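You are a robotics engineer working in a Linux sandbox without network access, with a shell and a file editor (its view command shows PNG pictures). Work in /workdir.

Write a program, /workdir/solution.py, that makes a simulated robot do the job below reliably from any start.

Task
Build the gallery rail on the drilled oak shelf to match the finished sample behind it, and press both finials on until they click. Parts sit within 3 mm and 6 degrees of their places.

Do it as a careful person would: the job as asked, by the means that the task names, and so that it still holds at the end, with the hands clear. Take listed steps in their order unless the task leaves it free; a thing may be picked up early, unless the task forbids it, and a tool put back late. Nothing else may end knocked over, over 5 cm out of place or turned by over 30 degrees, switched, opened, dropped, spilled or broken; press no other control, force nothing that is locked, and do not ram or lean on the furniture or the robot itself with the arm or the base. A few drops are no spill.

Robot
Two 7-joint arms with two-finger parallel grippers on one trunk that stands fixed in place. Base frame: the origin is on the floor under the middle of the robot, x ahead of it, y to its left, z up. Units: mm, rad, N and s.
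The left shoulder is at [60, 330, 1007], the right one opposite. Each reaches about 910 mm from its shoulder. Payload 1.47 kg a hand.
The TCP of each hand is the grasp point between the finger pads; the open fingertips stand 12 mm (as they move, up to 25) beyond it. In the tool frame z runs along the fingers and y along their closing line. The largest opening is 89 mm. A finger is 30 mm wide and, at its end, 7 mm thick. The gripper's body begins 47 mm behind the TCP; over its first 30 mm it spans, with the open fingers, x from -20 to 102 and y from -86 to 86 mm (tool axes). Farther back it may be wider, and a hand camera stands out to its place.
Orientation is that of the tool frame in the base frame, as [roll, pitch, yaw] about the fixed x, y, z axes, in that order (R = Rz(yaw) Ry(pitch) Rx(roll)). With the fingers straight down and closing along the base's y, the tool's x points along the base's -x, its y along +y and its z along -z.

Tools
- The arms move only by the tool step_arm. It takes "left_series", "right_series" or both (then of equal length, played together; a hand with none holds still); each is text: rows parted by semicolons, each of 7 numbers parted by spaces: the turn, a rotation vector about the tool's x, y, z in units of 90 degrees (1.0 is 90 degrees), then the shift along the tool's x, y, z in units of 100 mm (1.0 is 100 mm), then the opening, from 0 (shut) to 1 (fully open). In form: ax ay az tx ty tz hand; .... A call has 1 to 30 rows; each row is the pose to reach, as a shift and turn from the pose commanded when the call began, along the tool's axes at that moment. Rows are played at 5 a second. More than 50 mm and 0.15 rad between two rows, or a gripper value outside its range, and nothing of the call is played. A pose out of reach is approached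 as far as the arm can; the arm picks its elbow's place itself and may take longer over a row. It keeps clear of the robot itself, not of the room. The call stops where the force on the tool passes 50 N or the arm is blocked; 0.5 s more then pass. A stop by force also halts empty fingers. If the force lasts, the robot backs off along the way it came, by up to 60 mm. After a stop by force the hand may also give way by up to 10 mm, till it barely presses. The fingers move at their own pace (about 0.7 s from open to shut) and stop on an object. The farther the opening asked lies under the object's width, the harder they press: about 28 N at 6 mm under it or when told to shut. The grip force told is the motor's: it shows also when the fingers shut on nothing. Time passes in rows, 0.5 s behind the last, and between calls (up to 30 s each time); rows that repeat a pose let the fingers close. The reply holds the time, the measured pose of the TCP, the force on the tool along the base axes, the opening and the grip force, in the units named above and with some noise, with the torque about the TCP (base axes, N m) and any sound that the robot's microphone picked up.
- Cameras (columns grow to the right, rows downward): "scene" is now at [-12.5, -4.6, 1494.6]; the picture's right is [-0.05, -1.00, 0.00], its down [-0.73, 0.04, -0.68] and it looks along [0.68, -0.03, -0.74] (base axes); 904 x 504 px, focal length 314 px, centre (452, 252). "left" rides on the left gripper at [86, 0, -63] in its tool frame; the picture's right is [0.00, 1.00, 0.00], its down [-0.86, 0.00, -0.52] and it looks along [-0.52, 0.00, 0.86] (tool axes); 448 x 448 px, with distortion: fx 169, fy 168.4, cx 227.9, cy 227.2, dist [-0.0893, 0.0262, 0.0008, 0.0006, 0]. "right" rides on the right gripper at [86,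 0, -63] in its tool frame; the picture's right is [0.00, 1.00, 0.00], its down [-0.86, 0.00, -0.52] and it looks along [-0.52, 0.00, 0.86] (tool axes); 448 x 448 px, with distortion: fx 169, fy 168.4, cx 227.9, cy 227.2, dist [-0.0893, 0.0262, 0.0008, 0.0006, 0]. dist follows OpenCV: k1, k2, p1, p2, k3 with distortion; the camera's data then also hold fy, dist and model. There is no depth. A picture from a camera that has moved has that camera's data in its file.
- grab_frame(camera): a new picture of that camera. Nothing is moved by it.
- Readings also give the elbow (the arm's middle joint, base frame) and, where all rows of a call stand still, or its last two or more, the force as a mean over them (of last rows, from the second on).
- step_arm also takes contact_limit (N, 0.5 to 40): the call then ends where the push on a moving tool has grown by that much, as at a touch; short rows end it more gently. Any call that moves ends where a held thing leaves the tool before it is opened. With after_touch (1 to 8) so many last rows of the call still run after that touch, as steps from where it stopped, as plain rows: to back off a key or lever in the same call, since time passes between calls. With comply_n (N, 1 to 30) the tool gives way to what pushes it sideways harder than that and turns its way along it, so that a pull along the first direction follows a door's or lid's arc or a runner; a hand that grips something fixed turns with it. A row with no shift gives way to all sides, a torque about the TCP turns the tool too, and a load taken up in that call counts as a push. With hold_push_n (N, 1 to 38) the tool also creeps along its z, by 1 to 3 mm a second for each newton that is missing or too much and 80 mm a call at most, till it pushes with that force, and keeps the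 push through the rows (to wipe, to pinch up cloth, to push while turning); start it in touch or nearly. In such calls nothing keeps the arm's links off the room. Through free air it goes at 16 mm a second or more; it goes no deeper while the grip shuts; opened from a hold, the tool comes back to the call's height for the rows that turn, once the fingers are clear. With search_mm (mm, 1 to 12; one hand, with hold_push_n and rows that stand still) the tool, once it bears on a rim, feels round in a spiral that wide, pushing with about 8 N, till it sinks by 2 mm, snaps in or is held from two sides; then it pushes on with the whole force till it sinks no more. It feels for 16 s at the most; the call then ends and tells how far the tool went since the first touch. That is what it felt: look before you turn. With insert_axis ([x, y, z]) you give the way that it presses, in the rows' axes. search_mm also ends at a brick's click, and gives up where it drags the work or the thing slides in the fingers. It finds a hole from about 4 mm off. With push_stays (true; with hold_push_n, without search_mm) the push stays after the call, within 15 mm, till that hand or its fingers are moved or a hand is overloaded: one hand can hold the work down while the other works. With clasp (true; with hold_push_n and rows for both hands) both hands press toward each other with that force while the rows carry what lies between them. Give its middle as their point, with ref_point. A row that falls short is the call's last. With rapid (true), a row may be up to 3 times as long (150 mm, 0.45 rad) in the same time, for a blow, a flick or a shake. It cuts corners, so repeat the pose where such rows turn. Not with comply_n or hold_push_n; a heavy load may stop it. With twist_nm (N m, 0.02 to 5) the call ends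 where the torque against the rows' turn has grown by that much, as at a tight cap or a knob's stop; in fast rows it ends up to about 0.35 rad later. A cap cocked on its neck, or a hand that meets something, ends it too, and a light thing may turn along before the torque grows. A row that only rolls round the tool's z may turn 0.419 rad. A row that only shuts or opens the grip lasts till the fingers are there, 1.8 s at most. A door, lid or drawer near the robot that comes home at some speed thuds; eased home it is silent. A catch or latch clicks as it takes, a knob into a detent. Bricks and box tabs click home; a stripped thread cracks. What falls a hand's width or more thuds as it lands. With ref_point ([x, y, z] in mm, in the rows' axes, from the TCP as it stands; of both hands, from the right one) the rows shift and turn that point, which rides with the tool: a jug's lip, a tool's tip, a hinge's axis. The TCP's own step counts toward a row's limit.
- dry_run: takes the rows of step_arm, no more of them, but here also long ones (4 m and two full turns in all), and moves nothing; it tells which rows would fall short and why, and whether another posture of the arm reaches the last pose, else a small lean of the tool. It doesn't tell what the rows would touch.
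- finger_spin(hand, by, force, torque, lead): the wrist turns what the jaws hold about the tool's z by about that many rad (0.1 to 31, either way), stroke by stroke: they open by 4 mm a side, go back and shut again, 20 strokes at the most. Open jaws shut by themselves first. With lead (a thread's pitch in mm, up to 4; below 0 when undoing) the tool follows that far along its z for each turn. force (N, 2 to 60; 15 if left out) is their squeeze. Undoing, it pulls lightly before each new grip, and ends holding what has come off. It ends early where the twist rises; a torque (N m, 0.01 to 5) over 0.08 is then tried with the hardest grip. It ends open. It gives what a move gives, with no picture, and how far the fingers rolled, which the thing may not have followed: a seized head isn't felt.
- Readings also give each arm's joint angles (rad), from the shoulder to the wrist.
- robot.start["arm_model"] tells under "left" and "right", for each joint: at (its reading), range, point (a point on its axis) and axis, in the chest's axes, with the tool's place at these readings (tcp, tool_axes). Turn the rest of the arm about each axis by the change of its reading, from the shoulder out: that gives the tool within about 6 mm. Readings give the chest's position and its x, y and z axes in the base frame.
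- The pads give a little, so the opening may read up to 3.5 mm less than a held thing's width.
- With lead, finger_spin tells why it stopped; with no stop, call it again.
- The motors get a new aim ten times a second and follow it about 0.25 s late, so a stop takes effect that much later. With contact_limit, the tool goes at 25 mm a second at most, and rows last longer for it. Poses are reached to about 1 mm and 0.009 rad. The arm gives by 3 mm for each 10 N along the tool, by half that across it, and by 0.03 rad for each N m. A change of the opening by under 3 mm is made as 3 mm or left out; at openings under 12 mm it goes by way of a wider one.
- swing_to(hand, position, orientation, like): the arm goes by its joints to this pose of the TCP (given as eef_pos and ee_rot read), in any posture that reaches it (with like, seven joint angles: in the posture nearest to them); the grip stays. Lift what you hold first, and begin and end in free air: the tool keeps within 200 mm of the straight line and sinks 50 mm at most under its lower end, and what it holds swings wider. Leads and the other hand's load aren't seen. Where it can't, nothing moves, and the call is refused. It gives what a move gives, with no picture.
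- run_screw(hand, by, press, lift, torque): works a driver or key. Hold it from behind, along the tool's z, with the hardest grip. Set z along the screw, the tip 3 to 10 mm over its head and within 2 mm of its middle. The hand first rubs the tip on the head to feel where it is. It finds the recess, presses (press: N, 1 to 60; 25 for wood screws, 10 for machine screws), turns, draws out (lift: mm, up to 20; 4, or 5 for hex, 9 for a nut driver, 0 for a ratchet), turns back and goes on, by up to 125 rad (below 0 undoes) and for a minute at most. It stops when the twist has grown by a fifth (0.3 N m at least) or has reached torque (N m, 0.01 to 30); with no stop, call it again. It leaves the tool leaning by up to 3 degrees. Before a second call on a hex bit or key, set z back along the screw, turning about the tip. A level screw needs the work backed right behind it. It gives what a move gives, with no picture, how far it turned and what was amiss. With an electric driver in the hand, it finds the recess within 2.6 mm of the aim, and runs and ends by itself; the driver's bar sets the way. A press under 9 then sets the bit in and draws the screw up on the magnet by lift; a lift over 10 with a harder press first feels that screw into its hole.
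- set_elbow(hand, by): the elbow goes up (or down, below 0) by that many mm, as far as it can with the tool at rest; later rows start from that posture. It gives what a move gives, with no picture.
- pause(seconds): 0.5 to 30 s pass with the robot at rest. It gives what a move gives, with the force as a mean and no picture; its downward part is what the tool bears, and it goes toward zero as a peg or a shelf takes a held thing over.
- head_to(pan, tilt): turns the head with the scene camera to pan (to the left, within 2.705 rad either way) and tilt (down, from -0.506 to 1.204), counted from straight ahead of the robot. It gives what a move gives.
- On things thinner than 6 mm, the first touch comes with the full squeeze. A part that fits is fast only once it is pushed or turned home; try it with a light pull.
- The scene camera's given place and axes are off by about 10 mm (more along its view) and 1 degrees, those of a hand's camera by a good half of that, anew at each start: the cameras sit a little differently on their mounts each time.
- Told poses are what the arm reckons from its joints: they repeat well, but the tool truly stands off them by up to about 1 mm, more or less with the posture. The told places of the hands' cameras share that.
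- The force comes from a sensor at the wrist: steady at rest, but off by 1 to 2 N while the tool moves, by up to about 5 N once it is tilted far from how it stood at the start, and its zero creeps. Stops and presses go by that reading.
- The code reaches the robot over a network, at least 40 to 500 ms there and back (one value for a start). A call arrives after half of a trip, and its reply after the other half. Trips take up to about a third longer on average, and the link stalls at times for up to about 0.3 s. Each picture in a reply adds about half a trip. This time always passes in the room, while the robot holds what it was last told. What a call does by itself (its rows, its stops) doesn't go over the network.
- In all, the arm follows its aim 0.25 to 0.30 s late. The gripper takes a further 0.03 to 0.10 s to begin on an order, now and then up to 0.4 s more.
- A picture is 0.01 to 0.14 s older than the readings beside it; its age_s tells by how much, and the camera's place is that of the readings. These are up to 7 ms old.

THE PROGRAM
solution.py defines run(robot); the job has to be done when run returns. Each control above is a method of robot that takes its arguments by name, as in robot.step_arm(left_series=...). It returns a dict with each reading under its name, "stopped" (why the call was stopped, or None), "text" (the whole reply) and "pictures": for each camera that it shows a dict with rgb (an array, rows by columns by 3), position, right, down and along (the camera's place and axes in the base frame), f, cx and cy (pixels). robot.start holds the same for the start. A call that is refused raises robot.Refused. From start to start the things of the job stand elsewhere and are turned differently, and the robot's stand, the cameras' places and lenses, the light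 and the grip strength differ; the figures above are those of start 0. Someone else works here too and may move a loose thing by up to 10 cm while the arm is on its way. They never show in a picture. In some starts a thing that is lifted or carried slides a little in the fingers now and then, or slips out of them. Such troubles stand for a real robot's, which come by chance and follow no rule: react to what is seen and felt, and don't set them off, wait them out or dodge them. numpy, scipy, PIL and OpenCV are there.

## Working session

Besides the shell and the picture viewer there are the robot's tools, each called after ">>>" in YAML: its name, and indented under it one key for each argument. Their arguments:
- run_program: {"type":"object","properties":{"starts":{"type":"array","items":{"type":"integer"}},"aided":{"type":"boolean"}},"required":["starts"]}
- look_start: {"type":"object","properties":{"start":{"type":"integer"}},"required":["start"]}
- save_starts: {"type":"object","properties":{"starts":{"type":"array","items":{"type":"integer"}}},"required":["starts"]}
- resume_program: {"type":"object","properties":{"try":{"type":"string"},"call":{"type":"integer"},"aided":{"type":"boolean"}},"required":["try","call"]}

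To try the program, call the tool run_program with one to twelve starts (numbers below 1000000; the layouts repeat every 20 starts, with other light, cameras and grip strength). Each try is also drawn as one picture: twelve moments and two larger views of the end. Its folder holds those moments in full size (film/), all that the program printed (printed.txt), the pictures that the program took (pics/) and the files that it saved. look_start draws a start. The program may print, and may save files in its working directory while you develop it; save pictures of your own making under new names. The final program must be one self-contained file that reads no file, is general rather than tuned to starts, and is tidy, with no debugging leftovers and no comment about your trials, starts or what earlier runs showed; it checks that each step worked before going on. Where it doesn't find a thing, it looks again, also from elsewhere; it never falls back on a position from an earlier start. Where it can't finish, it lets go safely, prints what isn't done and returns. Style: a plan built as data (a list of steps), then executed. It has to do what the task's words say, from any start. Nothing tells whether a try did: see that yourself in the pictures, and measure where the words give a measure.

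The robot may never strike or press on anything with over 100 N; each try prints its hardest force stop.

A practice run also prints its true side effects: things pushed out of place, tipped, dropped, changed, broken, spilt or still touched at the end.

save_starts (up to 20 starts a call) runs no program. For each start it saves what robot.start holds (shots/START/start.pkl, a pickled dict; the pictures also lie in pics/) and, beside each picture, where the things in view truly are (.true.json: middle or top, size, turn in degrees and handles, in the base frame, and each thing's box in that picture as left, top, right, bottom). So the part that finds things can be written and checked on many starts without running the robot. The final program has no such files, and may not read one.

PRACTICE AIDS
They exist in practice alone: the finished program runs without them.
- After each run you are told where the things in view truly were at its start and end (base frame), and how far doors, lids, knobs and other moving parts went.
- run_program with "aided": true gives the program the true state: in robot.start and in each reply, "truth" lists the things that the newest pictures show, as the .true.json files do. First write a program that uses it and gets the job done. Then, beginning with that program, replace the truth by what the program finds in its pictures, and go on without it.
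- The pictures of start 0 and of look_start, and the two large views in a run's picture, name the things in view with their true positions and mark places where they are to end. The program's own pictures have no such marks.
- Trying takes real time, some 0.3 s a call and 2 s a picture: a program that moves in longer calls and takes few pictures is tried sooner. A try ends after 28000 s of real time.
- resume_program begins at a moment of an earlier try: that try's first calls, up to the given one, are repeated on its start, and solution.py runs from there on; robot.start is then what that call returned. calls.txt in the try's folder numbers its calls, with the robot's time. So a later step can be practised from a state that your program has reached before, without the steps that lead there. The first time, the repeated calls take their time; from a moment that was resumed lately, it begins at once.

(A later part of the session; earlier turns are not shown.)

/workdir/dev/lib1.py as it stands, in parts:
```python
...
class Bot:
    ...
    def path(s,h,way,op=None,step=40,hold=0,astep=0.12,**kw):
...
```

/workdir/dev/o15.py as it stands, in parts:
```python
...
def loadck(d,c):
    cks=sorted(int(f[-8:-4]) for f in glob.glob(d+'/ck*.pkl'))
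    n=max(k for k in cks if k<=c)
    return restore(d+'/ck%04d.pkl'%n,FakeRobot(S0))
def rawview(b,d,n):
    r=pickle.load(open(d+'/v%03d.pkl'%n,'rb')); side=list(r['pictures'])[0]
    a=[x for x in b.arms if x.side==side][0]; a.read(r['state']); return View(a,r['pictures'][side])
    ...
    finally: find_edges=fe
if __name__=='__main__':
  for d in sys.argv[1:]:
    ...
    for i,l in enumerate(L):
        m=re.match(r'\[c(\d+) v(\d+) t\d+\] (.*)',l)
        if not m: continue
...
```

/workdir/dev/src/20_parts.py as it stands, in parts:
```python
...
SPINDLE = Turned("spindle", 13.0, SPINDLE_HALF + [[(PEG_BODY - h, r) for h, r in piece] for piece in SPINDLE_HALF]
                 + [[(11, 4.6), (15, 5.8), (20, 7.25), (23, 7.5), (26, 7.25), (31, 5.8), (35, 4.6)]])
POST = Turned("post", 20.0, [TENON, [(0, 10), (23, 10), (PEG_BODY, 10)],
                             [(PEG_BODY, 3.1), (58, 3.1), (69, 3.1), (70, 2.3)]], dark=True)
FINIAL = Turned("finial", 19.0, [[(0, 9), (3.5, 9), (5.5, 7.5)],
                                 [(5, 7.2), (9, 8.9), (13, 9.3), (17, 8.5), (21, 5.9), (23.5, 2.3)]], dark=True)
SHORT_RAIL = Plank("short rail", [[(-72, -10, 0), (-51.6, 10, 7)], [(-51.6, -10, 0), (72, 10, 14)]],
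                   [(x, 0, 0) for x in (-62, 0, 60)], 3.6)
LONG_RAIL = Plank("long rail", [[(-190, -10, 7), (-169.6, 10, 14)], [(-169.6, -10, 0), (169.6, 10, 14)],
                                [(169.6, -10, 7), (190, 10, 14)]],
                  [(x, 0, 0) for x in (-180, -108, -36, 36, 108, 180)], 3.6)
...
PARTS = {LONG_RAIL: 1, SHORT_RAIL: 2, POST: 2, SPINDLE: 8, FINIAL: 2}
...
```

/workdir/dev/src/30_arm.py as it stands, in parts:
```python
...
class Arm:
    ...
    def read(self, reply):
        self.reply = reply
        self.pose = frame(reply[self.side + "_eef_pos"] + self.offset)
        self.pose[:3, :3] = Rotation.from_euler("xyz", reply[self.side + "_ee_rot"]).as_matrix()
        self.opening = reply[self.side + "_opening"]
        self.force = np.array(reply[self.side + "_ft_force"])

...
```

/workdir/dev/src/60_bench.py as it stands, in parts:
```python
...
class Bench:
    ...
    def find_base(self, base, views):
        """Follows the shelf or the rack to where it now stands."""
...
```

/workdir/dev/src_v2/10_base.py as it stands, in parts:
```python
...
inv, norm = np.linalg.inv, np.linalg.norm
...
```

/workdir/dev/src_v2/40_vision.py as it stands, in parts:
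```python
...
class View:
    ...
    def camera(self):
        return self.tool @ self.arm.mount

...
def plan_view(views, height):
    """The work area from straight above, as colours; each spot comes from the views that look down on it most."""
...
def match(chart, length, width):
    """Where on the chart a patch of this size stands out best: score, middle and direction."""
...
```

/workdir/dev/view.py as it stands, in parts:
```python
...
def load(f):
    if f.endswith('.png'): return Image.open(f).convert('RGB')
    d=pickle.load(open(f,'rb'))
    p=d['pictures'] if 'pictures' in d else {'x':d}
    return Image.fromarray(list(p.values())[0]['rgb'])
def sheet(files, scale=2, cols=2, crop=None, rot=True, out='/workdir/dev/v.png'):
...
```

>>> run_program:
  starts: [63,70,74,61,68,65,71,94]
  aided: true

```text
start 63: the program ran to its end; ended at 1595 s after 973 calls; force stops 0; side effects: none; picture: runs/024_start63/film.png
truly, at the start (base frame, mm): drilled oak shelf middle [729.0, -3.0, 751.0], turned 99.0 degrees; turned spindle middle [676.0, 421.0, 781.0], turned -90.0 degrees; turned spindle middle [676.0, 385.0, 781.0], turned -90.0 degrees; turned spindle middle [676.0, 349.0, 781.0], turned -90.0 degrees; turned spindle middle [676.0, 313.0, 781.0], turned -90.0 degrees; turned spindle middle [724.0, 421.0, 781.0], turned -90.0 degrees; turned spindle middle [724.0, 385.0, 781.0], turned -90.0 degrees; turned spindle middle [724.0, 349.0, 781.0], turned -90.0 degrees; turned spindle middle [724.0, 313.0, 781.0], turned -90.0 degrees; dark corner post middle [676.0, 457.0, 788.0], turned -90.0 degrees; short top rail middle [739.0, -263.0, 747.0], turned -91.0 degrees; dark corner post middle [724.0, 457.0, 788.0], turned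 -90.0 degrees; short top rail middle [763.0, -344.0, 747.0], turned -60.0 degrees; long top rail middle [551.0, -8.0, 747.0], turned -100.0 degrees; dark finial middle [556.0, -226.0, 752.0], turned -85.0 degrees; dark finial middle [554.0, -267.0, 752.0], turned -83.0 degrees
truly, at the end (base frame, mm): drilled oak shelf middle [729.0, -3.0, 751.0], turned 99.0 degrees; turned spindle middle [643.0, 166.0, 784.0], turned -150.0 degrees; turned spindle middle [785.0, 42.0, 784.0], turned -158.0 degrees; turned spindle middle [697.0, -190.0, 784.0], turned 168.0 degrees; turned spindle middle [806.0, -101.0, 784.0], turned -61.0 degrees; turned spindle middle [796.0, -30.0, 784.0], turned -81.0 degrees; turned spindle middle [774.0, 113.0, 784.0], turned 83.0 degrees; turned spindle middle [756.0, -181.0, 784.0], turned -160.0 degrees; dark corner post middle [764.0, 184.0, 791.0], turned 23.0 degrees; short top rail middle [756.0, -181.0, 814.0], turned 99.0 degrees; dark corner post middle [817.0, -172.0, 791.0], turned 169.0 degrees; short top rail middle [702.0, 175.0, 814.0], turned 98.0 degrees; long top rail middle [790.0, 6.0, 814.0], turned -81.0 degrees; dark finial middle [817.0, -172.0, 833.0], turned 156.0 degrees; dark finial middle [764.0, 184.0, 833.0], turned -44.0 degrees
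{('spindle', 3): 2, ('post', 2): 17, ('finial', 1): 4}
Mishap: the post slipped out of the fingers.
Mishap: the spindle slipped out of the fingers.
Mishap: the long rail stands proud.
Mishap: the finial slipped out of the fingers.

start 70: the program ran to its end; ended at 1522 s after 839 calls; force stops 0; side effects: none; picture: runs/024_start70/film.png
truly, at the start (base frame, mm): drilled oak shelf middle [762.0, 59.0, 751.0], turned 83.0 degrees; turned spindle middle [676.0, 421.0, 781.0], turned -90.0 degrees; turned spindle middle [676.0, 385.0, 781.0], turned -90.0 degrees; turned spindle middle [676.0, 349.0, 781.0], turned -90.0 degrees; turned spindle middle [676.0, 313.0, 781.0], turned -90.0 degrees; turned spindle middle [724.0, 421.0, 781.0], turned -90.0 degrees; turned spindle middle [724.0, 385.0, 781.0], turned -90.0 degrees; turned spindle middle [724.0, 349.0, 781.0], turned -90.0 degrees; turned spindle middle [724.0, 313.0, 781.0], turned -90.0 degrees; dark corner post middle [676.0, 457.0, 788.0], turned -90.0 degrees; short top rail middle [741.0, -253.0, 747.0], turned -102.0 degrees; dark corner post middle [724.0, 457.0, 788.0], turned -90.0 degrees; short top rail middle [704.0, -343.0, 747.0], turned -95.0 degrees; long top rail middle [570.0, 107.0, 747.0], turned -93.0 degrees; dark finial middle [586.0, -249.0, 752.0], turned -66.0 degrees; dark finial middle [547.0, -208.0, 752.0], turned -105.0 degrees
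truly, at the end (base frame, mm): drilled oak shelf middle [762.0, 59.0, 751.0], turned 83.0 degrees; turned spindle middle [837.0, 158.0, 784.0], turned -155.0 degrees; turned spindle middle [828.0, 86.0, 784.0], turned -153.0 degrees; turned spindle middle [810.0, -57.0, 784.0], turned -167.0 degrees; turned spindle middle [739.0, -120.0, 784.0], turned 173.0 degrees; turned spindle middle [724.0, 245.0, 784.0], turned -108.0 degrees; turned spindle middle [784.0, 237.0, 784.0], turned -146.0 degrees; turned spindle middle [819.0, 15.0, 784.0], turned -166.0 degrees; turned spindle middle [679.0, -113.0, 784.0], turned -175.0 degrees; dark corner post middle [801.0, -128.0, 791.0], turned 22.0 degrees; short top rail middle [739.0, -120.0, 814.0], turned 83.0 degrees; dark corner post middle [846.0, 229.0, 791.0], turned -176.0 degrees; short top rail middle [784.0, 237.0, 814.0], turned 83.0 degrees; long top rail middle [823.0, 51.0, 814.0], turned -97.0 degrees; dark finial middle [846.0, 229.0, 833.0], turned -2.0 degrees; dark finial middle [801.0, -128.0, 833.0], turned 39.0 degrees
{('post', 1): 15, ('finial', 2): 16, ('short rail', 1): 8}
Mishap: the post slipped out of the fingers.
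Mishap: the short rail slipped out of the fingers.
Mishap: the finial slipped out of the fingers.

start 74: the program ran to its end; ended at 1742 s after 997 calls; force stops 0; side effects: none; picture: runs/024_start74/film.png
truly, at the start (base frame, mm): drilled oak shelf middle [767.0, 3.0, 751.0], turned 100.0 degrees; turned spindle middle [676.0, 371.0, 781.0], turned -90.0 degrees; turned spindle middle [676.0, 335.0, 781.0], turned -90.0 degrees; turned spindle middle [676.0, 299.0, 781.0], turned -90.0 degrees; turned spindle middle [676.0, 263.0, 781.0], turned -90.0 degrees; turned spindle middle [724.0, 371.0, 781.0], turned -90.0 degrees; turned spindle middle [724.0, 335.0, 781.0], turned -90.0 degrees; turned spindle middle [724.0, 299.0, 781.0], turned -90.0 degrees; turned spindle middle [724.0, 263.0, 781.0], turned -90.0 degrees; dark corner post middle [676.0, 407.0, 788.0], turned -90.0 degrees; short top rail middle [749.0, -309.0, 747.0], turned -92.0 degrees; dark corner post middle [724.0, 407.0, 788.0], turned -90.0 degrees; short top rail middle [725.0, -376.0, 747.0], turned -91.0 degrees; long top rail middle [564.0, -8.0, 747.0], turned -98.0 degrees; dark finial middle [595.0, -256.0, 752.0], turned -71.0 degrees; dark finial middle [580.0, -339.0, 752.0], turned -121.0 degrees
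truly, at the end (base frame, mm): drilled oak shelf middle [766.0, 4.0, 751.0], turned 101.0 degrees; turned spindle middle [740.0, -184.0, 784.0], turned -81.0 degrees; turned spindle middle [821.0, 50.0, 784.0], turned -68.0 degrees; turned spindle middle [847.0, -91.0, 784.0], turned -149.0 degrees; turned spindle middle [799.0, -173.0, 784.0], turned -170.0 degrees; turned spindle middle [834.0, -20.0, 784.0], turned -61.0 degrees; turned spindle middle [807.0, 121.0, 784.0], turned -60.0 degrees; turned spindle middle [674.0, 170.0, 784.0], turned -50.0 degrees; dark corner post middle [794.0, 192.0, 791.0], turned -15.0 degrees; short top rail middle [733.0, 181.0, 814.0], turned 100.0 degrees; dark corner post middle [860.0, -162.0, 791.0], turned 160.0 degrees; short top rail middle [799.0, -173.0, 814.0], turned 101.0 degrees; long top rail middle [827.0, 15.0, 814.0], turned -79.0 degrees; dark finial middle [794.0, 192.0, 833.0], turned -69.0 degrees; dark finial middle [860.0, -162.0, 833.0], turned 66.0 degrees
{('post', 2): 10, ('short rail', 1): 4, ('finial', 2): 5}
Mishap: the post would not go onto its place.
Mishap: the post slipped out of the fingers.
Mishap: the short rail slipped out of the fingers.
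Mishap: the finial slipped out of the fingers.

start 61: the program ran to its end; ended at 1245 s after 652 calls; force stops 0; side effects: none; picture: runs/024_start61/film.png
truly, at the start (base frame, mm): drilled oak shelf middle [745.0, 90.0, 751.0], turned -90.0 degrees; turned spindle middle [676.0, 471.0, 781.0], turned -90.0 degrees; turned spindle middle [676.0, 435.0, 781.0], turned -90.0 degrees; turned spindle middle [676.0, 399.0, 781.0], turned -90.0 degrees; turned spindle middle [676.0, 363.0, 781.0], turned -90.0 degrees; turned spindle middle [724.0, 471.0, 781.0], turned -90.0 degrees; turned spindle middle [724.0, 435.0, 781.0], turned -90.0 degrees; turned spindle middle [724.0, 399.0, 781.0], turned -90.0 degrees; turned spindle middle [724.0, 363.0, 781.0], turned -90.0 degrees; dark corner post middle [676.0, 507.0, 788.0], turned -90.0 degrees; short top rail middle [771.0, -196.0, 747.0], turned -86.0 degrees; dark corner post middle [724.0, 507.0, 788.0], turned -90.0 degrees; short top rail middle [750.0, -282.0, 747.0], turned -103.0 degrees; long top rail middle [581.0, 51.0, 747.0], turned -88.0 degrees; dark finial middle [566.0, -199.0, 752.0], turned -85.0 degrees; dark finial middle [608.0, -247.0, 749.0], turned -154.0 degrees
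truly, at the end (base frame, mm): drilled oak shelf middle [745.0, 90.0, 751.0], turned -90.0 degrees; turned spindle middle [805.0, 270.0, 784.0], turned -101.0 degrees; turned spindle middle [683.0, 198.0, 784.0], turned -148.0 degrees; turned spindle middle [683.0, 126.0, 784.0], turned -158.0 degrees; turned spindle middle [683.0, 54.0, 784.0], turned -159.0 degrees; turned spindle middle [745.0, 270.0, 784.0], turned -150.0 degrees; turned spindle middle [683.0, -18.0, 784.0], turned -169.0 degrees; turned spindle middle [745.0, -90.0, 784.0], turned 168.0 degrees; turned spindle middle [805.0, -90.0, 784.0], turned -173.0 degrees; dark corner post middle [683.0, -90.0, 791.0], turned -179.0 degrees; short top rail middle [745.0, -90.0, 814.0], turned -90.0 degrees; dark corner post middle [683.0, 270.0, 791.0], turned -115.0 degrees; short top rail middle [745.0, 271.0, 814.0], turned -90.0 degrees; long top rail middle [646.0, 92.0, 749.0], turned -90.0 degrees; dark finial middle [566.0, -199.0, 752.0], turned -85.0 degrees; dark finial middle [608.0, -247.0, 749.0], turned -154.0 degrees
{('finial', 1): 12, ('post', 2): 16, ('long rail', 1): 14}
Mishap: the long rail slipped out of the fingers.
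Mishap: no way to lay the long rail.
Mishap: no way to lay the long rail.
Mishap: no way to lay the long rail.
Mishap: no way to lay the long rail.
Mishap: no way to lay the long rail.
Mishap: no way to lay the long rail.
Mishap: no way to lay the long rail.
Mishap: no way to lay the long rail.
Mishap: no way to lay the long rail.
Not done: lay the long rail.
Not done: press the long rail down.
Not done: press the long rail down.
Not done: set a finial on its post.
Not done: press a finial home.
Not done: set a finial on its post.
Not done: press a finial home.
Not done: press a short rail down.
Not done: press a short rail down.

start 68: the program ran to its end; ended at 1538 s after 737 calls; force stops 0; side effects: none; picture: runs/024_start68/film.png
truly, at the start (base frame, mm): drilled oak shelf middle [745.0, -10.0, 751.0], turned -90.0 degrees; turned spindle middle [676.0, 371.0, 781.0], turned -90.0 degrees; turned spindle middle [676.0, 335.0, 781.0], turned -90.0 degrees; turned spindle middle [676.0, 299.0, 781.0], turned -90.0 degrees; turned spindle middle [676.0, 263.0, 781.0], turned -90.0 degrees; turned spindle middle [724.0, 371.0, 781.0], turned -90.0 degrees; turned spindle middle [724.0, 335.0, 781.0], turned -90.0 degrees; turned spindle middle [724.0, 299.0, 781.0], turned -90.0 degrees; turned spindle middle [724.0, 263.0, 781.0], turned -90.0 degrees; dark corner post middle [676.0, 407.0, 788.0], turned -90.0 degrees; short top rail middle [716.0, -287.0, 747.0], turned -95.0 degrees; dark corner post middle [724.0, 407.0, 788.0], turned -90.0 degrees; short top rail middle [738.0, -386.0, 747.0], turned -104.0 degrees; long top rail middle [579.0, -50.0, 747.0], turned -94.0 degrees; dark finial middle [607.0, -307.0, 752.0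], turned -98.0 degrees; dark finial middle [530.0, -323.0, 752.0], turned -58.0 degrees
truly, at the end (base frame, mm): drilled oak shelf middle [745.0, -10.0, 751.0], turned -90.0 degrees; turned spindle middle [676.0, 371.0, 781.0], turned -90.0 degrees; turned spindle middle [805.0, -190.0, 784.0], turned -162.0 degrees; turned spindle middle [683.0, -118.0, 784.0], turned -180.0 degrees; turned spindle middle [700.0, 77.0, 769.0], turned 158.0 degrees; turned spindle middle [548.0, 317.0, 748.0], turned 155.0 degrees; turned spindle middle [683.0, -46.0, 784.0], turned -179.0 degrees; turned spindle middle [683.0, 98.0, 784.0], turned -159.0 degrees; turned spindle middle [683.0, 26.0, 784.0], turned -60.0 degrees; dark corner post middle [676.0, 407.0, 788.0], turned -90.0 degrees; short top rail middle [716.0, -287.0, 747.0], turned -95.0 degrees; dark corner post middle [724.0, 407.0, 788.0], turned -90.0 degrees; short top rail middle [738.0, -386.0, 747.0], turned -104.0 degrees; long top rail middle [579.0, -50.0, 747.0], turned -94.0 degrees; dark finial middle [607.0, -307.0, 752.0], turned -98.0 degrees; dark finial middle [530.0, -323.0, 752.0], turned -58.0 degrees
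{('short rail', 1): 1, ('finial', 1): 19, ('post', 1): 27}
Mishap: the spindle slipped out of the fingers.
Mishap: the fingers did not get hold of the spindle.
Mishap: the spindle slipped out of the fingers.
Mishap: the fingers did not get hold of the spindle.
Mishap: the fingers did not get hold of the spindle.
Mishap: the spindle is not where it was.
Mishap: the fingers did not get hold of the spindle.
Mishap: the fingers did not get hold of the spindle.
Mishap: the spindle is not where it was.
Mishap: the fingers did not get hold of the spindle.
Not done: stand a spindle.
Not done: stand a post.
Not done: stand a spindle.
Not done: stand a spindle.
Not done: stand a post.
Not done: lay a short rail.
Not done: lay a short rail.
Not done: lay the long rail.
Not done: press the long rail down.
Not done: press the long rail down.
Not done: set a finial on its post.
Not done: press a finial home.
Not done: set a finial on its post.
Not done: press a finial home.
Not done: press a short rail down.
Not done: press a short rail down.

start 65: the program ran to its end; ended at 1198 s after 625 calls; force stops 0; side effects: none; picture: runs/024_start65/film.png
truly, at the start (base frame, mm): drilled oak shelf middle [745.0, -10.0, 751.0], turned -90.0 degrees; turned spindle middle [676.0, 371.0, 781.0], turned -90.0 degrees; turned spindle middle [676.0, 335.0, 781.0], turned -90.0 degrees; turned spindle middle [676.0, 299.0, 781.0], turned -90.0 degrees; turned spindle middle [676.0, 263.0, 781.0], turned -90.0 degrees; turned spindle middle [724.0, 371.0, 781.0], turned -90.0 degrees; turned spindle middle [724.0, 335.0, 781.0], turned -90.0 degrees; turned spindle middle [724.0, 299.0, 781.0], turned -90.0 degrees; turned spindle middle [724.0, 263.0,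 781.0], turned -90.0 degrees; dark corner post middle [676.0, 407.0, 788.0], turned -90.0 degrees; short top rail middle [734.0, -303.0, 747.0], turned 95.0 degrees; dark corner post middle [724.0, 407.0, 788.0], turned -90.0 degrees; short top rail middle [762.0, -400.0, 747.0], turned -96.0 degrees; long top rail middle [562.0, 50.0, 747.0], turned -103.0 degrees; dark finial middle [546.0, -184.0, 752.0], turned -93.0 degrees; dark finial middle [568.0, -327.0, 752.0], turned -93.0 degrees
truly, at the end (base frame, mm): drilled oak shelf middle [745.0, -10.0, 751.0], turned -90.0 degrees; turned spindle middle [683.0, 26.0, 784.0], turned -120.0 degrees; turned spindle middle [683.0, -46.0, 784.0], turned -169.0 degrees; turned spindle middle [683.0, -118.0, 784.0], turned -179.0 degrees; turned spindle middle [805.0, -190.0, 784.0], turned -100.0 degrees; turned spindle middle [745.0, 170.0, 784.0], turned -100.0 degrees; turned spindle middle [805.0, 170.0, 784.0], turned -148.0 degrees; turned spindle middle [683.0, 98.0, 784.0], turned -150.0 degrees; turned spindle middle [745.0, -190.0, 784.0], turned 172.0 degrees; dark corner post middle [549.0, -111.0, 750.0], turned 171.0 degrees; short top rail middle [734.0, -303.0, 747.0], turned 95.0 degrees; dark corner post middle [683.0, -190.0, 791.0], turned -79.0 degrees; short top rail middle [762.0, -400.0, 747.0], turned -96.0 degrees; long top rail middle [561.0, 50.0, 747.0], turned -103.0 degrees; dark finial middle [546.0, -184.0, 752.0], turned -93.0 degrees; dark finial middle [568.0, -327.0, 752.0], turned -93.0 degrees
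{('post', 1): 25, ('short rail', 1): 7, ('spindle', 6): 18}
Mishap: the post slipped out of the fingers.
Mishap: no way to stand a post.
Mishap: no way to stand a post.
Mishap: no way to stand a post.
Mishap: no way to stand a post.
Mishap: no way to stand a post.
Mishap: no way to stand a post.
Mishap: no way to stand a post.
Mishap: no way to stand a post.
Mishap: no way to stand a post.
Not done: stand a post.
Not done: lay a short rail.
Not done: lay a short rail.
Not done: lay the long rail.
Not done: press the long rail down.
Not done: press the long rail down.
Not done: set a finial on its post.
Not done: press a finial home.
Not done: set a finial on its post.
Not done: press a finial home.
Not done: press a short rail down.
Not done: press a short rail down.

start 71: the program ran to its end; ended at 1574 s after 786 calls; force stops 0; side effects: none; picture: runs/024_start71/film.png
truly, at the start (base frame, mm): drilled oak shelf middle [745.0, -10.0, 751.0], turned -90.0 degrees; turned spindle middle [676.0, 371.0, 781.0], turned -90.0 degrees; turned spindle middle [676.0, 335.0, 781.0], turned -90.0 degrees; turned spindle middle [676.0, 299.0, 781.0], turned -90.0 degrees; turned spindle middle [676.0, 263.0, 781.0], turned -90.0 degrees; turned spindle middle [724.0, 371.0, 781.0], turned -90.0 degrees; turned spindle middle [724.0, 335.0, 781.0], turned -90.0 degrees; turned spindle middle [724.0, 299.0, 781.0], turned -90.0 degrees; turned spindle middle [724.0, 263.0, 781.0], turned -90.0 degrees; dark corner post middle [676.0, 407.0, 788.0], turned -90.0 degrees; short top rail middle [698.0, -268.0, 747.0], turned -99.0 degrees; dark corner post middle [724.0, 407.0, 788.0], turned -90.0 degrees; short top rail middle [760.0, -395.0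, 747.0], turned -104.0 degrees; long top rail middle [554.0, -18.0, 747.0], turned -86.0 degrees; dark finial middle [560.0, -272.0, 752.0], turned -64.0 degrees; dark finial middle [654.0, -387.0, 749.0], turned -135.0 degrees
truly, at the end (base frame, mm): drilled oak shelf middle [745.0, -10.0, 751.0], turned -90.0 degrees; turned spindle middle [683.0, 26.0, 784.0], turned -120.0 degrees; turned spindle middle [683.0, -46.0, 784.0], turned -167.0 degrees; turned spindle middle [683.0, -118.0, 784.0], turned -179.0 degrees; turned spindle middle [745.0, 170.0, 784.0], turned -160.0 degrees; turned spindle middle [805.0, 170.0, 784.0], turned -149.0 degrees; turned spindle middle [683.0, 98.0, 784.0], turned -161.0 degrees; dark corner post middle [683.0, -190.0, 791.0], turned -78.0 degrees; short top rail middle [745.0, 170.0, 814.0], turned -90.0 degrees; dark corner post middle [683.0, 170.0, 791.0], turned 158.0 degrees; short top rail middle [745.0, -190.0, 814.0], turned -90.0 degrees; long top rail middle [683.0, -10.0, 814.0], turned -90.0 degrees; dark finial middle [683.0, -190.0, 833.0], turned 29.0 degrees; dark finial middle [683.0, 170.0, 833.0], turned 121.0 degrees
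{('short rail', 1): 8, ('post', 2): 6, ('long rail', 1): 18}
Mishap: the post slipped out of the fingers.
Mishap: the post is not where it was.
Mishap: the short rail slipped out of the fingers.
Mishap: the long rail slipped out of the fingers.

start 94: the program ran to its end; ended at 1298 s after 742 calls; force stops 0; side effects: none; picture: runs/024_start94/film.png
truly, at the start (base frame, mm): drilled oak shelf middle [767.0, 3.0, 751.0], turned 100.0 degrees; turned spindle middle [676.0, 371.0, 781.0], turned -90.0 degrees; turned spindle middle [676.0, 335.0, 781.0], turned -90.0 degrees; turned spindle middle [676.0, 299.0, 781.0], turned -90.0 degrees; turned spindle middle [676.0, 263.0, 781.0], turned -90.0 degrees; turned spindle middle [724.0, 371.0, 781.0], turned -90.0 degrees; turned spindle middle [724.0, 335.0, 781.0], turned -90.0 degrees; turned spindle middle [724.0, 299.0, 781.0], turned -90.0 degrees; turned spindle middle [724.0, 263.0, 781.0], turned -90.0 degrees; dark corner post middle [676.0, 407.0, 788.0], turned -90.0 degrees; short top rail middle [749.0, -309.0, 747.0], turned -92.0 degrees; dark corner post middle [724.0, 407.0, 788.0], turned -90.0 degrees; short top rail middle [725.0, -376.0, 747.0], turned -91.0 degrees; long top rail middle [564.0, -8.0, 747.0], turned -98.0 degrees; dark finial middle [595.0, -256.0, 752.0], turned -71.0 degrees; dark finial middle [580.0, -339.0, 752.0], turned -121.0 degrees
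truly, at the end (base frame, mm): drilled oak shelf middle [769.0, 4.0, 751.0], turned 101.0 degrees; turned spindle middle [676.0, 371.0, 781.0], turned -90.0 degrees; turned spindle middle [676.0, 335.0, 781.0], turned -90.0 degrees; turned spindle middle [810.0, -36.0, 769.0], turned -98.0 degrees; turned spindle middle [744.0, -184.0, 784.0], turned -124.0 degrees; turned spindle middle [676.0, 169.0, 784.0], turned -60.0 degrees; turned spindle middle [724.0, 335.0, 781.0], turned -90.0 degrees; turned spindle middle [724.0, 299.0, 781.0], turned -90.0 degrees; turned spindle middle [724.0, 263.0, 781.0], turned -90.0 degrees; dark corner post middle [905.0, -240.0, 750.0], turned 64.0 degrees; short top rail middle [749.0, -309.0, 747.0], turned -92.0 degrees; dark corner post middle [864.0, -161.0, 791.0], turned 176.0 degrees; short top rail middle [725.0, -376.0, 747.0], turned -91.0 degrees; long top rail middle [564.0, -8.0, 747.0], turned -98.0 degrees; dark finial middle [595.0, -256.0, 752.0], turned -71.0 degrees; dark finial middle [580.0, -339.0, 752.0], turned -121.0 degrees
{('spindle', 5): 19, ('post', 2): 20, ('finial', 1): 7}
Mishap: the post slipped out of the fingers.
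Mishap: the spindle slipped out of the fingers.
Mishap: the spindle is not where it was.
Mishap: the fingers did not get hold of the spindle.
Mishap: the fingers did not get hold of the spindle.
Mishap: the fingers did not get hold of the spindle.
Mishap: the fingers did not get hold of the spindle.
Mishap: the fingers did not get hold of the spindle.
Mishap: the fingers did not get hold of the spindle.
Mishap: the fingers did not get hold of the spindle.
Not done: stand a spindle.
Not done: stand a spindle.
Not done: stand a spindle.
Not done: stand a spindle.
Not done: stand a spindle.
Not done: stand a post.
Not done: stand a spindle.
Not done: lay a short rail.
Not done: lay a short rail.
Not done: lay the long rail.
Not done: press the long rail down.
Not done: press the long rail down.
Not done: set a finial on its post.
Not done: press a finial home.
Not done: set a finial on its post.
Not done: press a finial home.
Not done: press a short rail down.
Not done: press a short rail down.
```

```bash
cd /workdir; cat > dev/lg.sh <<'E'
#!/bin/bash
# lg.sh dir from to [exclude]
grep -v "refresh \(rack\|shelf\|long\|short\)\|there?\| touch \|flat off\|press \[${4:+\\|$4}" $1/log.txt | awk -v a=$2 -v b=$3 '{c=substr($1,3)+0; if(c>=a&&c<=b)print}' | sed 's/  */ /g' | cut -c1-190
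E
chmod +x dev/lg.sh; dev/lg.sh runs/024_start68 100 800 'put \|in hand\|refresh fin' | grep -A200 -m1 TROUBLE | head -75
```

```text
[c127 v50 t266] TROUBLE the fingers did not get hold of the spindle
[c159 v62 t328] fit 0.00 [ 0. 0. 1. 750.41]
[c159 v62 t328] lead spindle 0.97 [556.06 620.78 740.41 91.33 0. ] -> 0.38 [555.27 635.34 773.41] [0. 0. 1.] rough
[c165 v65 t338] fit 0.00 [ 0. 0. 1. 750.41]
[c165 v65 t338] lead spindle 0.94 [781.95 595.38 740.41 14.36 0. ] -> 0.46 [789.94 604.53 773.41] [0. 0. 1.] rough
[c171 v68 t347] fit 0.00 [ 0. 0. 1. 750.41]
[c171 v68 t347] lead spindle 0.65 [732.39 381.33 758.32 23.04 0. ] -> 0.40 [732.09 387.17 765.82] [-1. 0. 0.] rough
[c177 v71 t355] fit 0.18 [ 0. -0. 1. 750.39]
[c177 v71 t355] lead spindle 0.59 [727.92 350.9 758.32 70.45 0. ] -> 0.47 [728.64 359.34 791.32] [0. 0. 1.] rough
[c177 v71 t355] FOUND spindle [728.64 359.34 791.32] None
[c177 v71 t355] ===== clear away 1.54 left [728.64 359.34 791.32] [-83.83 -15. 0. ] grip [-6.49 0. 20.11] 31.00 -> [595. 350. 773.41] [120. -15. 0.]
[c184 v72 t378] gripped 14.40 [-7.3 0.6 1.6] [-1.08 2.71 1.45 -0.38 -0.01 -0.01]
[c188 v72 t391] TROUBLE the spindle slipped out of the fingers
[c220 v84 t456] fit 0.94 [ -1. 0. 0. 748.41]
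[c220 v84 t456] lead spindle 0.98 [546.24 317.07 740.41 66.64 0. ] -> 1.00 [547.21 316.88 748.41] [-1. 0. 0.] 
[c220 v84 t456] FOUND spindle [547.21 316.88 748.41] None
[c220 v84 t456] ===== stand a spindle 2.21 left [723.67 263.08 781.31] [-59.9 12. -0.01] grip [-2.6 4.5 57.5] 29.00 -> [682.72 25.67 784.31] [-29.94 12.08 -0.03]
[c227 v85 t498] gripped 12.80 [1.1 0.2 0.2] [ 0.36 -0.24 -0.02 -0.14 0.04 0.26]
[c246 v88 t530] ===== stand a spindle 2.20 left [723.89 298.78 781.3 ] [50.05 12. -0.01] grip [-3.35 -3.99 57.5 ] 29.00 -> [682.86 97.95 784.27] [-19.94 12.08 -0.03]
[c254 v89 t571] gripped 12.80 [-0.7 -0.6 0.5] [-0.53 0.05 -0.11 -0.09 -0.08 0.02]
[c273 v92 t604] ===== stand a spindle 2.21 left [723.74 334.73 781.3 ] [50.03 12. -0.01] grip [-3.35 -3.99 57.5 ] 29.00 -> [683.38 -46.21 784.34] [-29.88 12.08 -0.03]
[c281 v93 t640] gripped 12.80 [-1.2 -0.7 0. ] [-0.71 -0.07 0.87 0.01 0.21 0.1 ]
[c303 v96 t677] ===== stand a spindle 2.37 left [676.04 298.72 781.31] [50.01 20. -0.01] grip [-5.51 -6.56 56.53] 29.00 -> [ 682.96 -118.21 784.38] [-39.96 20.08 -0.03]
[c311 v97 t709] gripped 12.80 [-1.2 -1.1 0.3] [-0.56 0.34 0.05 0.04 -0.11 0.15]
[c329 v100 t743] ===== stand a spindle 2.41 left [675.73 334.78 781.3 ] [50.06 12. -0.01] grip [-3.35 -3.99 57.5 ] 29.00 -> [682.19 170.08 784.24] [-9.95 12.08 -0.03]
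[c337 v101 t771] gripped 12.80 [-0.7 -0.6 0. ] [-0.2 -0.18 0.26 -0.11 -0.08 0.11]
[c356 v104 t802] ===== stand a spindle 0.28 right [682.89 169.75 784.24] [40.02 27.08 -0.03] grip [-8.71 -7.36 55.31] 29.00 -> [ 804.99 -190.21 784.58] [30.02 27.08 -0.03]
[c365 v105 t823] gripped 12.80 [-0.1 -0.1 1.3] [-0.62 0.57 -0.03 -0.04 -0.09 -0.04]
[c385 v108 t858] ===== stand a spindle 1.61 left [723.69 370.89 781.29] [70.13 41. -0.01] grip [ -5.63 -15.44 51.9 ] 29.00 -> [ 745.07 -190.94 784.5 ] [-50.05 41.08 -0.03]
[c394 v109 t877] gripped 0.00 [-3.1 -1.6 -0.7] [-0.51 0.1 -0.18 0.21 0.14 -0.13]
[c394 v109 t877] TROUBLE the fingers did not get hold of the spindle
[c418 v118 t920] refresh spindle [ 0.56 -0.03 -0.21 0.01 -0. 0.11] 0.91
[c426 v121 t940] fit 0.04 [ -1. -0. -0. 747.99]
[c426 v121 t940] lead spindle 0.97 [525.79 591.07 740.41 -6.16 0. ] -> 0.29 [531.22 599.22 773.41] [0. 0. 1.] rough
[c432 v124 t949] fit 0.16 [ -1. 0. -0. 746.74]
[c432 v124 t949] lead spindle 0.91 [750.91 564.61 740.41 184.07 0. ] -> 0.46 [745.15 552.25 747.91] [-1. 0. 0.] rough
[c438 v127 t958] fit 0.07 [ -0. -0. 1. 750.3]
[c438 v127 t958] lead spindle 0.73 [773.5 585.44 740.41 42.71 0. ] -> 0.31 [779.03 580.27 773.41] [0. 0. 1.] rough
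[c446 v130 t972] lead spindle 0.73 [ 682.71 -195.79 761.62 59.14 0. ] -> 0.48 [ 676.03 -200.19 794.62] [0. 0. 1.] rough
[c446 v130 t972] FOUND spindle [ 676.03 -200.19 794.62] None
[c446 v130 t972] ===== clear away 0.98 right [ 676.03 -200.19 794.62] [66.87 -0. 0. ] grip [ 0. 0. 17.08] 31.00 -> [ 595. -375. 773.41] [-0. -0. 0.]
[c453 v131 t992] gripped 0.00 [ 0.5 -0.5 0.9] [ 0.09 0.39 -0.08 -0.03 -0. 0.06]
[c453 v131 t992] TROUBLE the fingers did not get hold of the spindle
[c477 v140 t1035] refresh spindle [ 0.06 -0.33 0.24 0.03 -0.01 -0.25] 0.93
[c485 v143 t1056] fit 0.04 [ -1. 0. -0. 747.84]
[c485 v143 t1056] lead spindle 0.97 [555.65 620.13 740.41 -0.49 0. ] -> 0.40 [560.48 619.07 773.41] [0. 0. 1.] rough
[c491 v146 t1065] fit 0.00 [ 0. 0. 1. 750.41]
[c491 v146 t1065] lead spindle 0.65 [663.38 426.25 758.32 12.2 0. ] -> 0.47 [665.91 429. 791.32] [0. 0. 1.] rough
[c497 v149 t1073] fit 0.79 [ 0. 0. 1. 749.98]
[c497 v149 t1073] lead spindle 0.65 [663.4 262.82 758.32 17.79 0. ] -> 1.00 [667.73 252.24 773.41] [0. 0. 1.] 
[c497 v149 t1073] FOUND spindle [667.73 252.24 773.41] None
[c497 v149 t1073] ===== stand a spindle 0.78 right [667.73 252.24 773.41] [43.73 34. 0. ] grip [13.16 -4.79 53.76] 29.00 -> [ 745.04 -190.68 784.5 ] [49.96 34.08 -0.03]
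[c501 v150 t1084] refresh spindle [-0. 0. 0. -0. 0. 0.] 0.00
[c501 v150 t1084] TROUBLE the spindle is not where it was
[c525 v159 t1126] refresh spindle [-0.37 -0.07 -0.84 0.01 -0. 0.11] 0.94
[c533 v162 t1147] fit 0.11 [ -1. 0. 0. 744.48]
[c533 v162 t1147] lead spindle 0.97 [496.49 563.93 740.41 59.15 0. ] -> 0.49 [480.21 544.95 773.41] [0. 0. 1.] rough
[c539 v165 t1157] fit 0.22 [ -1. -0. -0. 746.62]
[c539 v165 t1157] lead spindle 0.92 [727.27 535.32 740.41 55.42 0. ] -> 0.42 [735.72 551.73 747.91] [-1. 0. 0.] rough
[c545 v168 t1166] fit 0.15 [ -1. 0. -0. 744.12]
[c545 v168 t1166] lead spindle 0.75 [743.62 553.11 740.41 58.51 0. ] -> 0.41 [733.9 554.74 747.91] [-1. 0. 0.] rough
[c551 v171 t1175] fit 0.03 [ -1. -0. 0. 746.95]
[c551 v171 t1175] lead spindle 0.72 [742.29 614.43 740.41 140.79 0. ] -> 0.36 [760.46 592.78 773.41] [0. 0. 1.] rough
[c551 v171 t1175] FOUND spindle [480.21 544.95 773.41] None
[c551 v171 t1175] ===== clear away 0.41 left [480.21 544.95 773.41] [72.57 -0. 0. ] grip [ 0. 0. 17.08] 31.00 -> [555. 425. 773.41] [ 0. -0. 0.]
[c559 v172 t1197] gripped 0.00 [0.1 0.4 0.2] [-0.15 0.03 -0.11 -0.03 -0.17 -0.14]
[c559 v172 t1197] TROUBLE the fingers did not get hold of the spindle
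[c583 v181 t1239] refresh spindle [ 0.09 0.32 0.58 0.01 -0.01 -0.07] 0.93
[c591 v184 t1261] fit 0.04 [ -1. 0. 0. 747.96]
[c591 v184 t1261] lead spindle 0.96 [525.98 590.79 740.41 4.95 0. ] -> 0.33 [531.27 598.47 773.41] [0. 0. 1.] rough
[c597 v187 t1270] fit 0.16 [ -1. 0. 0. 746.19]
[c597 v187 t1270] lead spindle 0.94 [751.52 565.36 740.41 7.05 0. ] -> 0.50 [751.71 551.62 747.91] [-1. 0. 0.] rough
[c605 v190 t1284] lead spindle 0.72 [ 681.64 -195.01 761.62 59.09 0. ] -> 0.50 [ 676.15 -199.68 794.62] [0. 0. 1.] rough
[c613 v193 t1297] fit 0.08 [ -1. -0. -0. 746.61]
[c613 v193 t1297] lead spindle 0.72 [774.38 583.92 740.41 49.25 0. ] -> 0.34 [781.55 578.66 773.41] [0. 0. 1.] rough
```

```bash
cd /workdir; dev/lg.sh runs/024_start68 60 128 'put \|in hand\|refresh fin' | tail -14;  python dev/view.py runs/024_start68/v0{50,51,52,53,54,55}.pkl -s 1 -c 3
```

```text
[c69 v28 t154] STOP stopped in row 12 (right hand): the held thing left the tool; the commanded pose is now th
[c69 v28 t154] TROUBLE the spindle slipped out of the fingers
[c101 v40 t218] fit 0.01 [ -1. -0. 0. 747.92]
[c101 v40 t218] lead spindle 0.97 [525.26 590.45 740.41 4.63 0. ] -> 0.22 [522.73 588.49 773.41] [0. 0. 1.] rough
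[c107 v43 t227] fit 0.16 [ -1. 0. -0. 746.41]
[c107 v43 t227] lead spindle 0.92 [750.95 562.9 740.41 178.42 0. ] -> 0.49 [727.37 551.28 747.91] [-1. 0. 0.] rough
[c113 v46 t236] fit 0.06 [ -0. 0. 1. 750.51]
[c113 v46 t236] lead spindle 0.76 [773.63 583.04 740.41 48.18 0. ] -> 0.43 [783.09 580.88 773.41] [0. 0. 1.] rough
[c119 v49 t246] fit 0.34 [ 0. -0. 1. 750.39]
[c119 v49 t246] lead spindle 0.66 [726.49 348.65 758.32 82.02 0. ] -> 0.41 [727.74 360.88 791.32] [0. 0. 1.] rough
[c119 v49 t246] FOUND spindle [727.37 551.28 747.91] None
[c119 v49 t246] ===== clear away 2.17 left [727.37 551.28 747.91] [-2.41 -0. 0. ] grip [-19.58 0. 23. ] 31.00 -> [595. 425. 747.91] [60. -0. 0.]
[c127 v50 t266] gripped 0.00 [0.2 0.3 0.2] [ 0.22 -0.23 0.69 0.03 0. 0.11]
[c127 v50 t266] TROUBLE the fingers did not get hold of the spindle
```

View /workdir/dev/v.png

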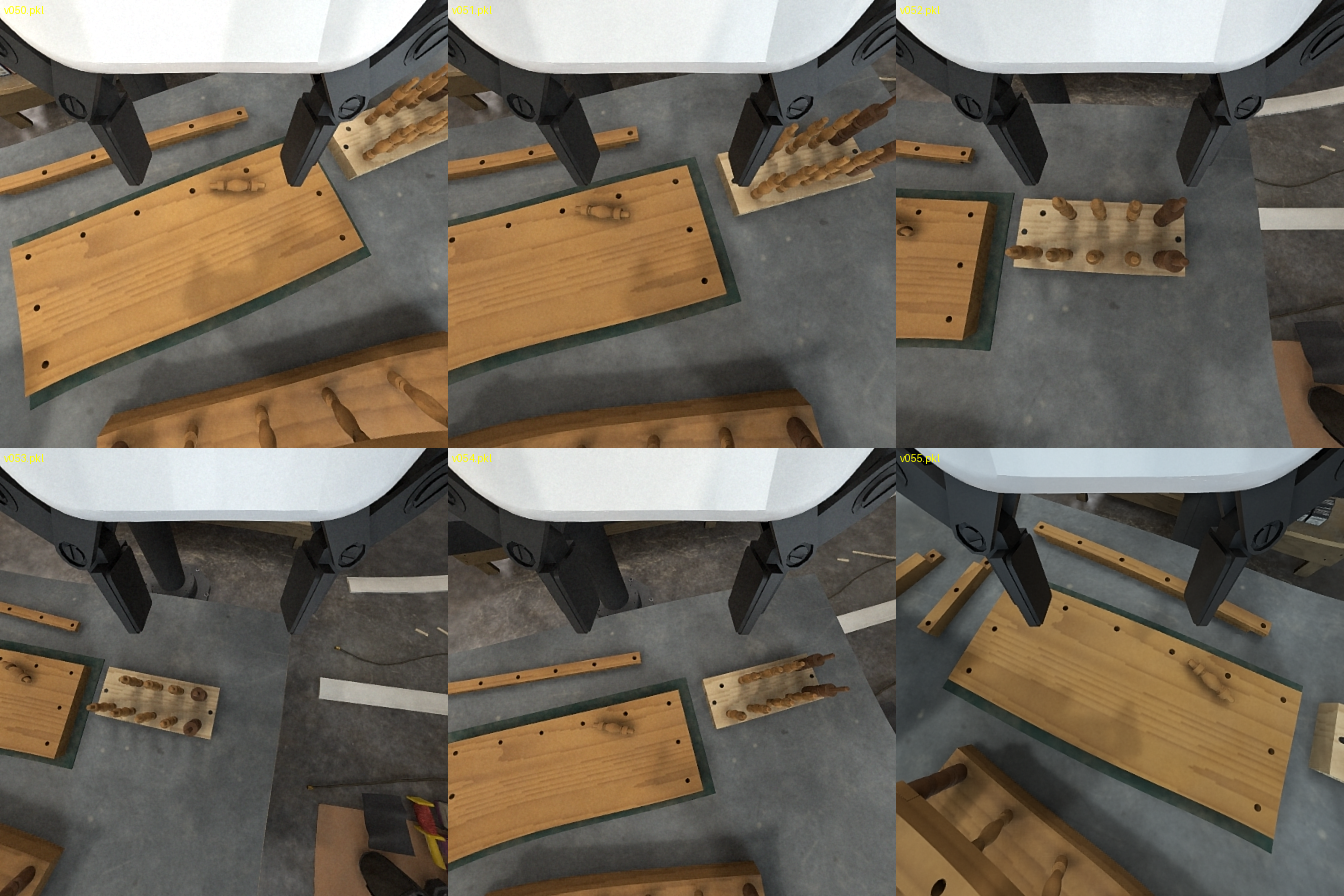

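```bash
cd /workdir/dev; cat > o17.py <<'E'
exec(open('/workdir/dev/o15.py').read().split("if __name__")[0])
ims=[]
for d in ['024_start68','024_start61','024_start63','023_start42','023_start55','024_start71','024_start70','023_start47']:
    d='/workdir/runs/'+d; b=loadck(d,100)
    V=[rawview(b,d,n) for n in (0,1,6,7)]
    rgb=plan_view(V,b.table); print(d[-2:],b.rack.middle,[v.camera[:3,3] for v in V][:1])
    ims.append(Image.fromarray(np.clip(rgb[::-1,::-1]*1.5,0,255).astype(np.uint8)))
sheet(ims,2)
E
python o17.py
```

```text
68 [700.2  335.18 749.3 ] [array([ 638.07,  402.75, 1040.31])]
61 [699.56 434.09 747.79] [array([ 637.04,  397.99, 1037.52])]
63 [700.92 385.33 748.96] [array([ 641.68,  395.45, 1030.19])]
42 [700.44 434.88 748.73] [array([ 640.45,  403.92, 1048.94])]
55 [701.62 435.37 751.05] [array([ 637.95,  392.31, 1030.22])]
71 [699.2  333.22 748.73] [array([ 638.24,  400.07, 1043.03])]
70 [700.34 384.55 749.64] [array([ 636.66,  400.16, 1034.57])]
47 [699.81 335.78 749.28] [array([ 643.42,  402.59, 1033.43])]
```

View /workdir/dev/v.png

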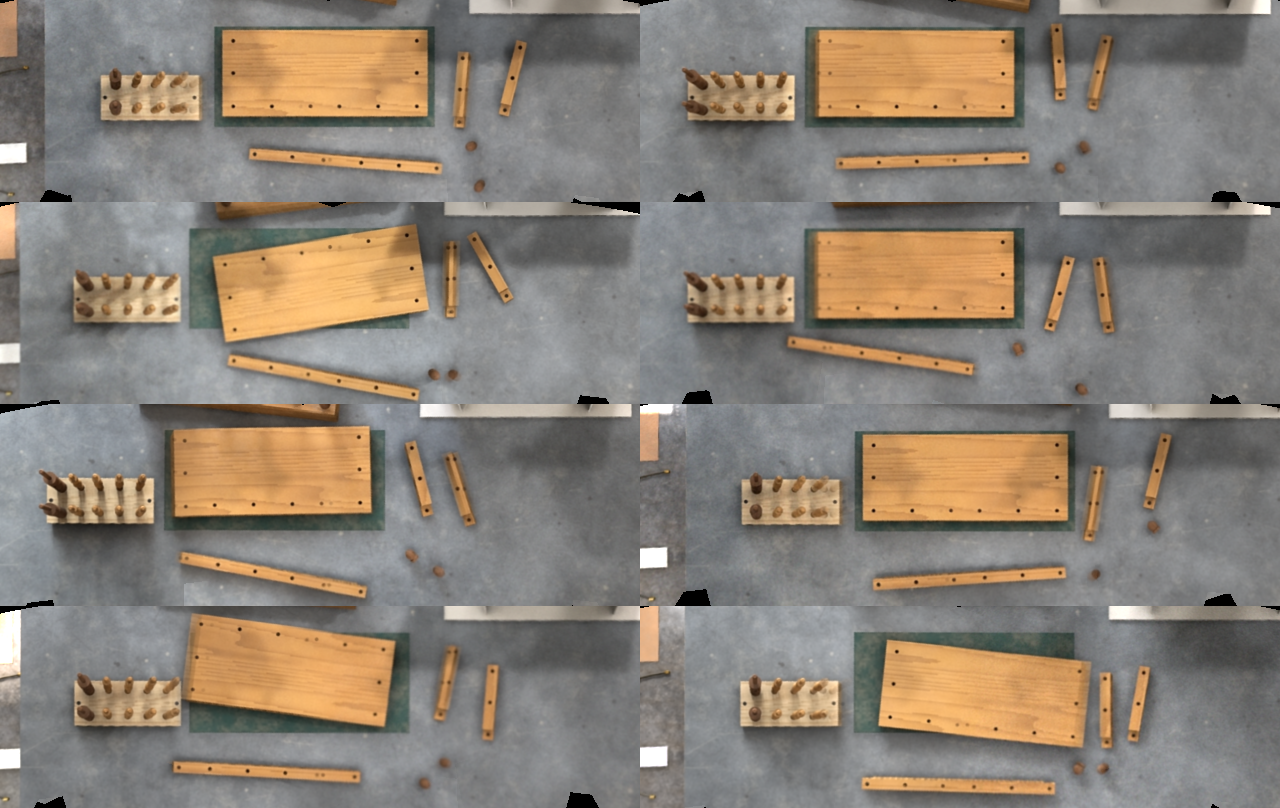

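```bash
cd /workdir/dev; cat > ev.py <<'E'
exec(open('/workdir/dev/o15.py').read().split("if __name__")[0])
KN={'turned spindle':SPINDLE,'dark corner post':POST,'dark finial':FINIAL,'short top rail':SHORT_RAIL,'long top rail':LONG_RAIL}
def truth_in(d,ns):
    out={}
    for n in ns:
        T=pickle.load(open(d+'/v%03d.pkl'%n,'rb'))['truth']; T=T['things'] if isinstance(T,dict) else T
        for t in T:
            if t['name'] in KN and not any(k[0]==t['name'] and norm(np.subtract(k[1],t['centre']))<4 for k in out): out[t['name'],tuple(t['centre'])]=t
    return list(out.values())
def events(pattern):
    seen=set()
    for d in sorted(glob.glob('/workdir/runs/'+pattern)):
        if not os.path.exists(d+'/log.txt'): continue
        L=open(d+'/log.txt').read().split('\n')
        for i,l in enumerate(L):
            if 'TROUBLE' not in l: continue
            m=[x for x in L[i+1:i+40] if 'refresh rack' in x]
            if not m: continue
            c,v=map(int,re.match(r'\[c(\d+) v(\d+)',m[0]).groups()); c0=int(re.match(r'\[c(\d+)',l)[1])
            if c-c0<20: continue
            ns=range(v-9,v); T=truth_in(d,ns); b=loadck(d,c0-1)
            for a in b.arms: a.load=None
            V=[rawview(b,d,n) for n in ns]
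            b.find_base(b.shelf,V)
            b.things=[t for t in b.things if t.kind not in PARTS or not t.rough and any(KN[u['name']] is t.kind and norm(t.middle-u['centre'])<6 for u in T)]
            miss=[u for u in T if not any(KN[u['name']] is t.kind and norm(t.middle-u['centre'])<6 for t in b.things)]
            for u in miss:
                key=(d,u['name'],tuple(u['centre']))
                if key not in seen:
                    seen.add(key); yield d,v,b,V,u
note=lambda *a:None
if __name__=='__main__':
  for d,v,b,V,u in events(sys.argv[1]):
    print(d[-11:],v,u['name'],u['centre'],u['tilt'],u['yaw'])
E
python ev.py '02[34]*'
```

```text
023_start41 108 dark finial [644.0, -184.0, 749.0] 88 -48.0
023_start41 148 dark finial [646.0, 345.0, 749.0] 89 179.0
023_start41 161 dark finial [647.0, 349.0, 749.0] 89 177.0
023_start41 174 dark finial [649.0, 351.0, 749.0] 89 178.0
023_start42 82 short top rail [738.0, 32.0, 768.0] 0 -88.0
023_start43 37 turned spindle [678.0, -222.0, 748.0] 90 -134.0
023_start43 98 short top rail [755.0, -266.0, 747.0] 0 -91.0
023_start43 98 short top rail [749.0, -301.0, 755.0] 13 -68.0
023_start47 37 turned spindle [741.0, 223.0, 748.0] 90 -104.0
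023_start47 70 turned spindle [666.0, 99.0, 769.0] 90 -83.0
023_start47 96 turned spindle [710.0, 89.0, 769.0] 90 -64.0
023_start47 176 short top rail [563.0, -338.0, 747.0] 0 -22.0
023_start47 176 dark finial [525.0, -276.0, 752.0] 0 -85.0
023_start48 53 turned spindle [598.0, 250.0, 748.0] 90 159.0
023_start48 66 turned spindle [604.0, -47.0, 748.0] 90 -163.0
023_start48 96 dark corner post [632.0, 170.0, 780.0] 0 -111.0
023_start50 94 dark finial [858.0, 324.0, 752.0] 0 -8.0
023_start50 107 dark finial [896.0, 311.0, 749.0] 89 -171.0
023_start50 122 dark finial [845.0, 326.0, 752.0] 0 -22.0
023_start50 140 dark finial [857.0, 325.0, 752.0] 0 -4.0
023_start54 97 short top rail [747.0, -301.0, 747.0] 0 -92.0
023_start54 131 short top rail [738.0, 181.0, 819.0] 4 100.0
023_start54 131 dark finial [879.0, -220.0, 752.0] 0 -23.0
023_start55 75 turned spindle [811.0, 279.0, 784.0] 0 -132.0
023_start55 102 dark corner post [563.0, 449.0, 750.0] 90 132.0
023_start55 119 short top rail [680.0, -243.0, 747.0] 0 -76.0
024_start61 87 long top rail [646.0, 92.0, 749.0] 0 -90.0
024_start63 47 dark corner post [837.0, -246.0, 750.0] 90 89.0
024_start63 156 dark finial [522.0, -270.0, 749.0] 88 -39.0
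024_start65 45 dark corner post [549.0, -111.0, 750.0] 90 171.0
024_start65 85 turned spindle [745.0, 170.0, 784.0] 0 -100.0
024_start68 37 turned spindle [700.0, 77.0, 769.0] 90 158.0
024_start68 81 turned spindle [548.0, 317.0, 748.0] 90 155.0
024_start70 37 dark corner post [707.0, 178.0, 771.0] 90 11.0
024_start70 97 short top rail [699.0, -327.0, 747.0] 0 -80.0
024_start70 129 dark finial [807.0, -225.0, 749.0] 88 -33.0
024_start71 73 dark corner post [672.0, 365.0, 768.0] 90 126.0
024_start71 90 dark corner post [608.0, 275.0, 750.0] 90 -126.0
024_start71 116 short top rail [747.0, -322.0, 747.0] 0 -95.0
024_start71 139 long top rail [683.0, -10.0, 814.0] 0 -90.0
024_start74 57 dark corner post [589.0, 319.0, 750.0] 90 -85.0
024_start74 150 dark finial [614.0, -315.0, 749.0] 88 126.0
024_start94 41 dark corner post [905.0, -240.0, 750.0] 90 64.0
024_start94 76 turned spindle [809.0, -36.0, 769.0] 90 -99.0
024_start94 139 turned spindle [810.0, -36.0, 769.0] 90 -98.0
```

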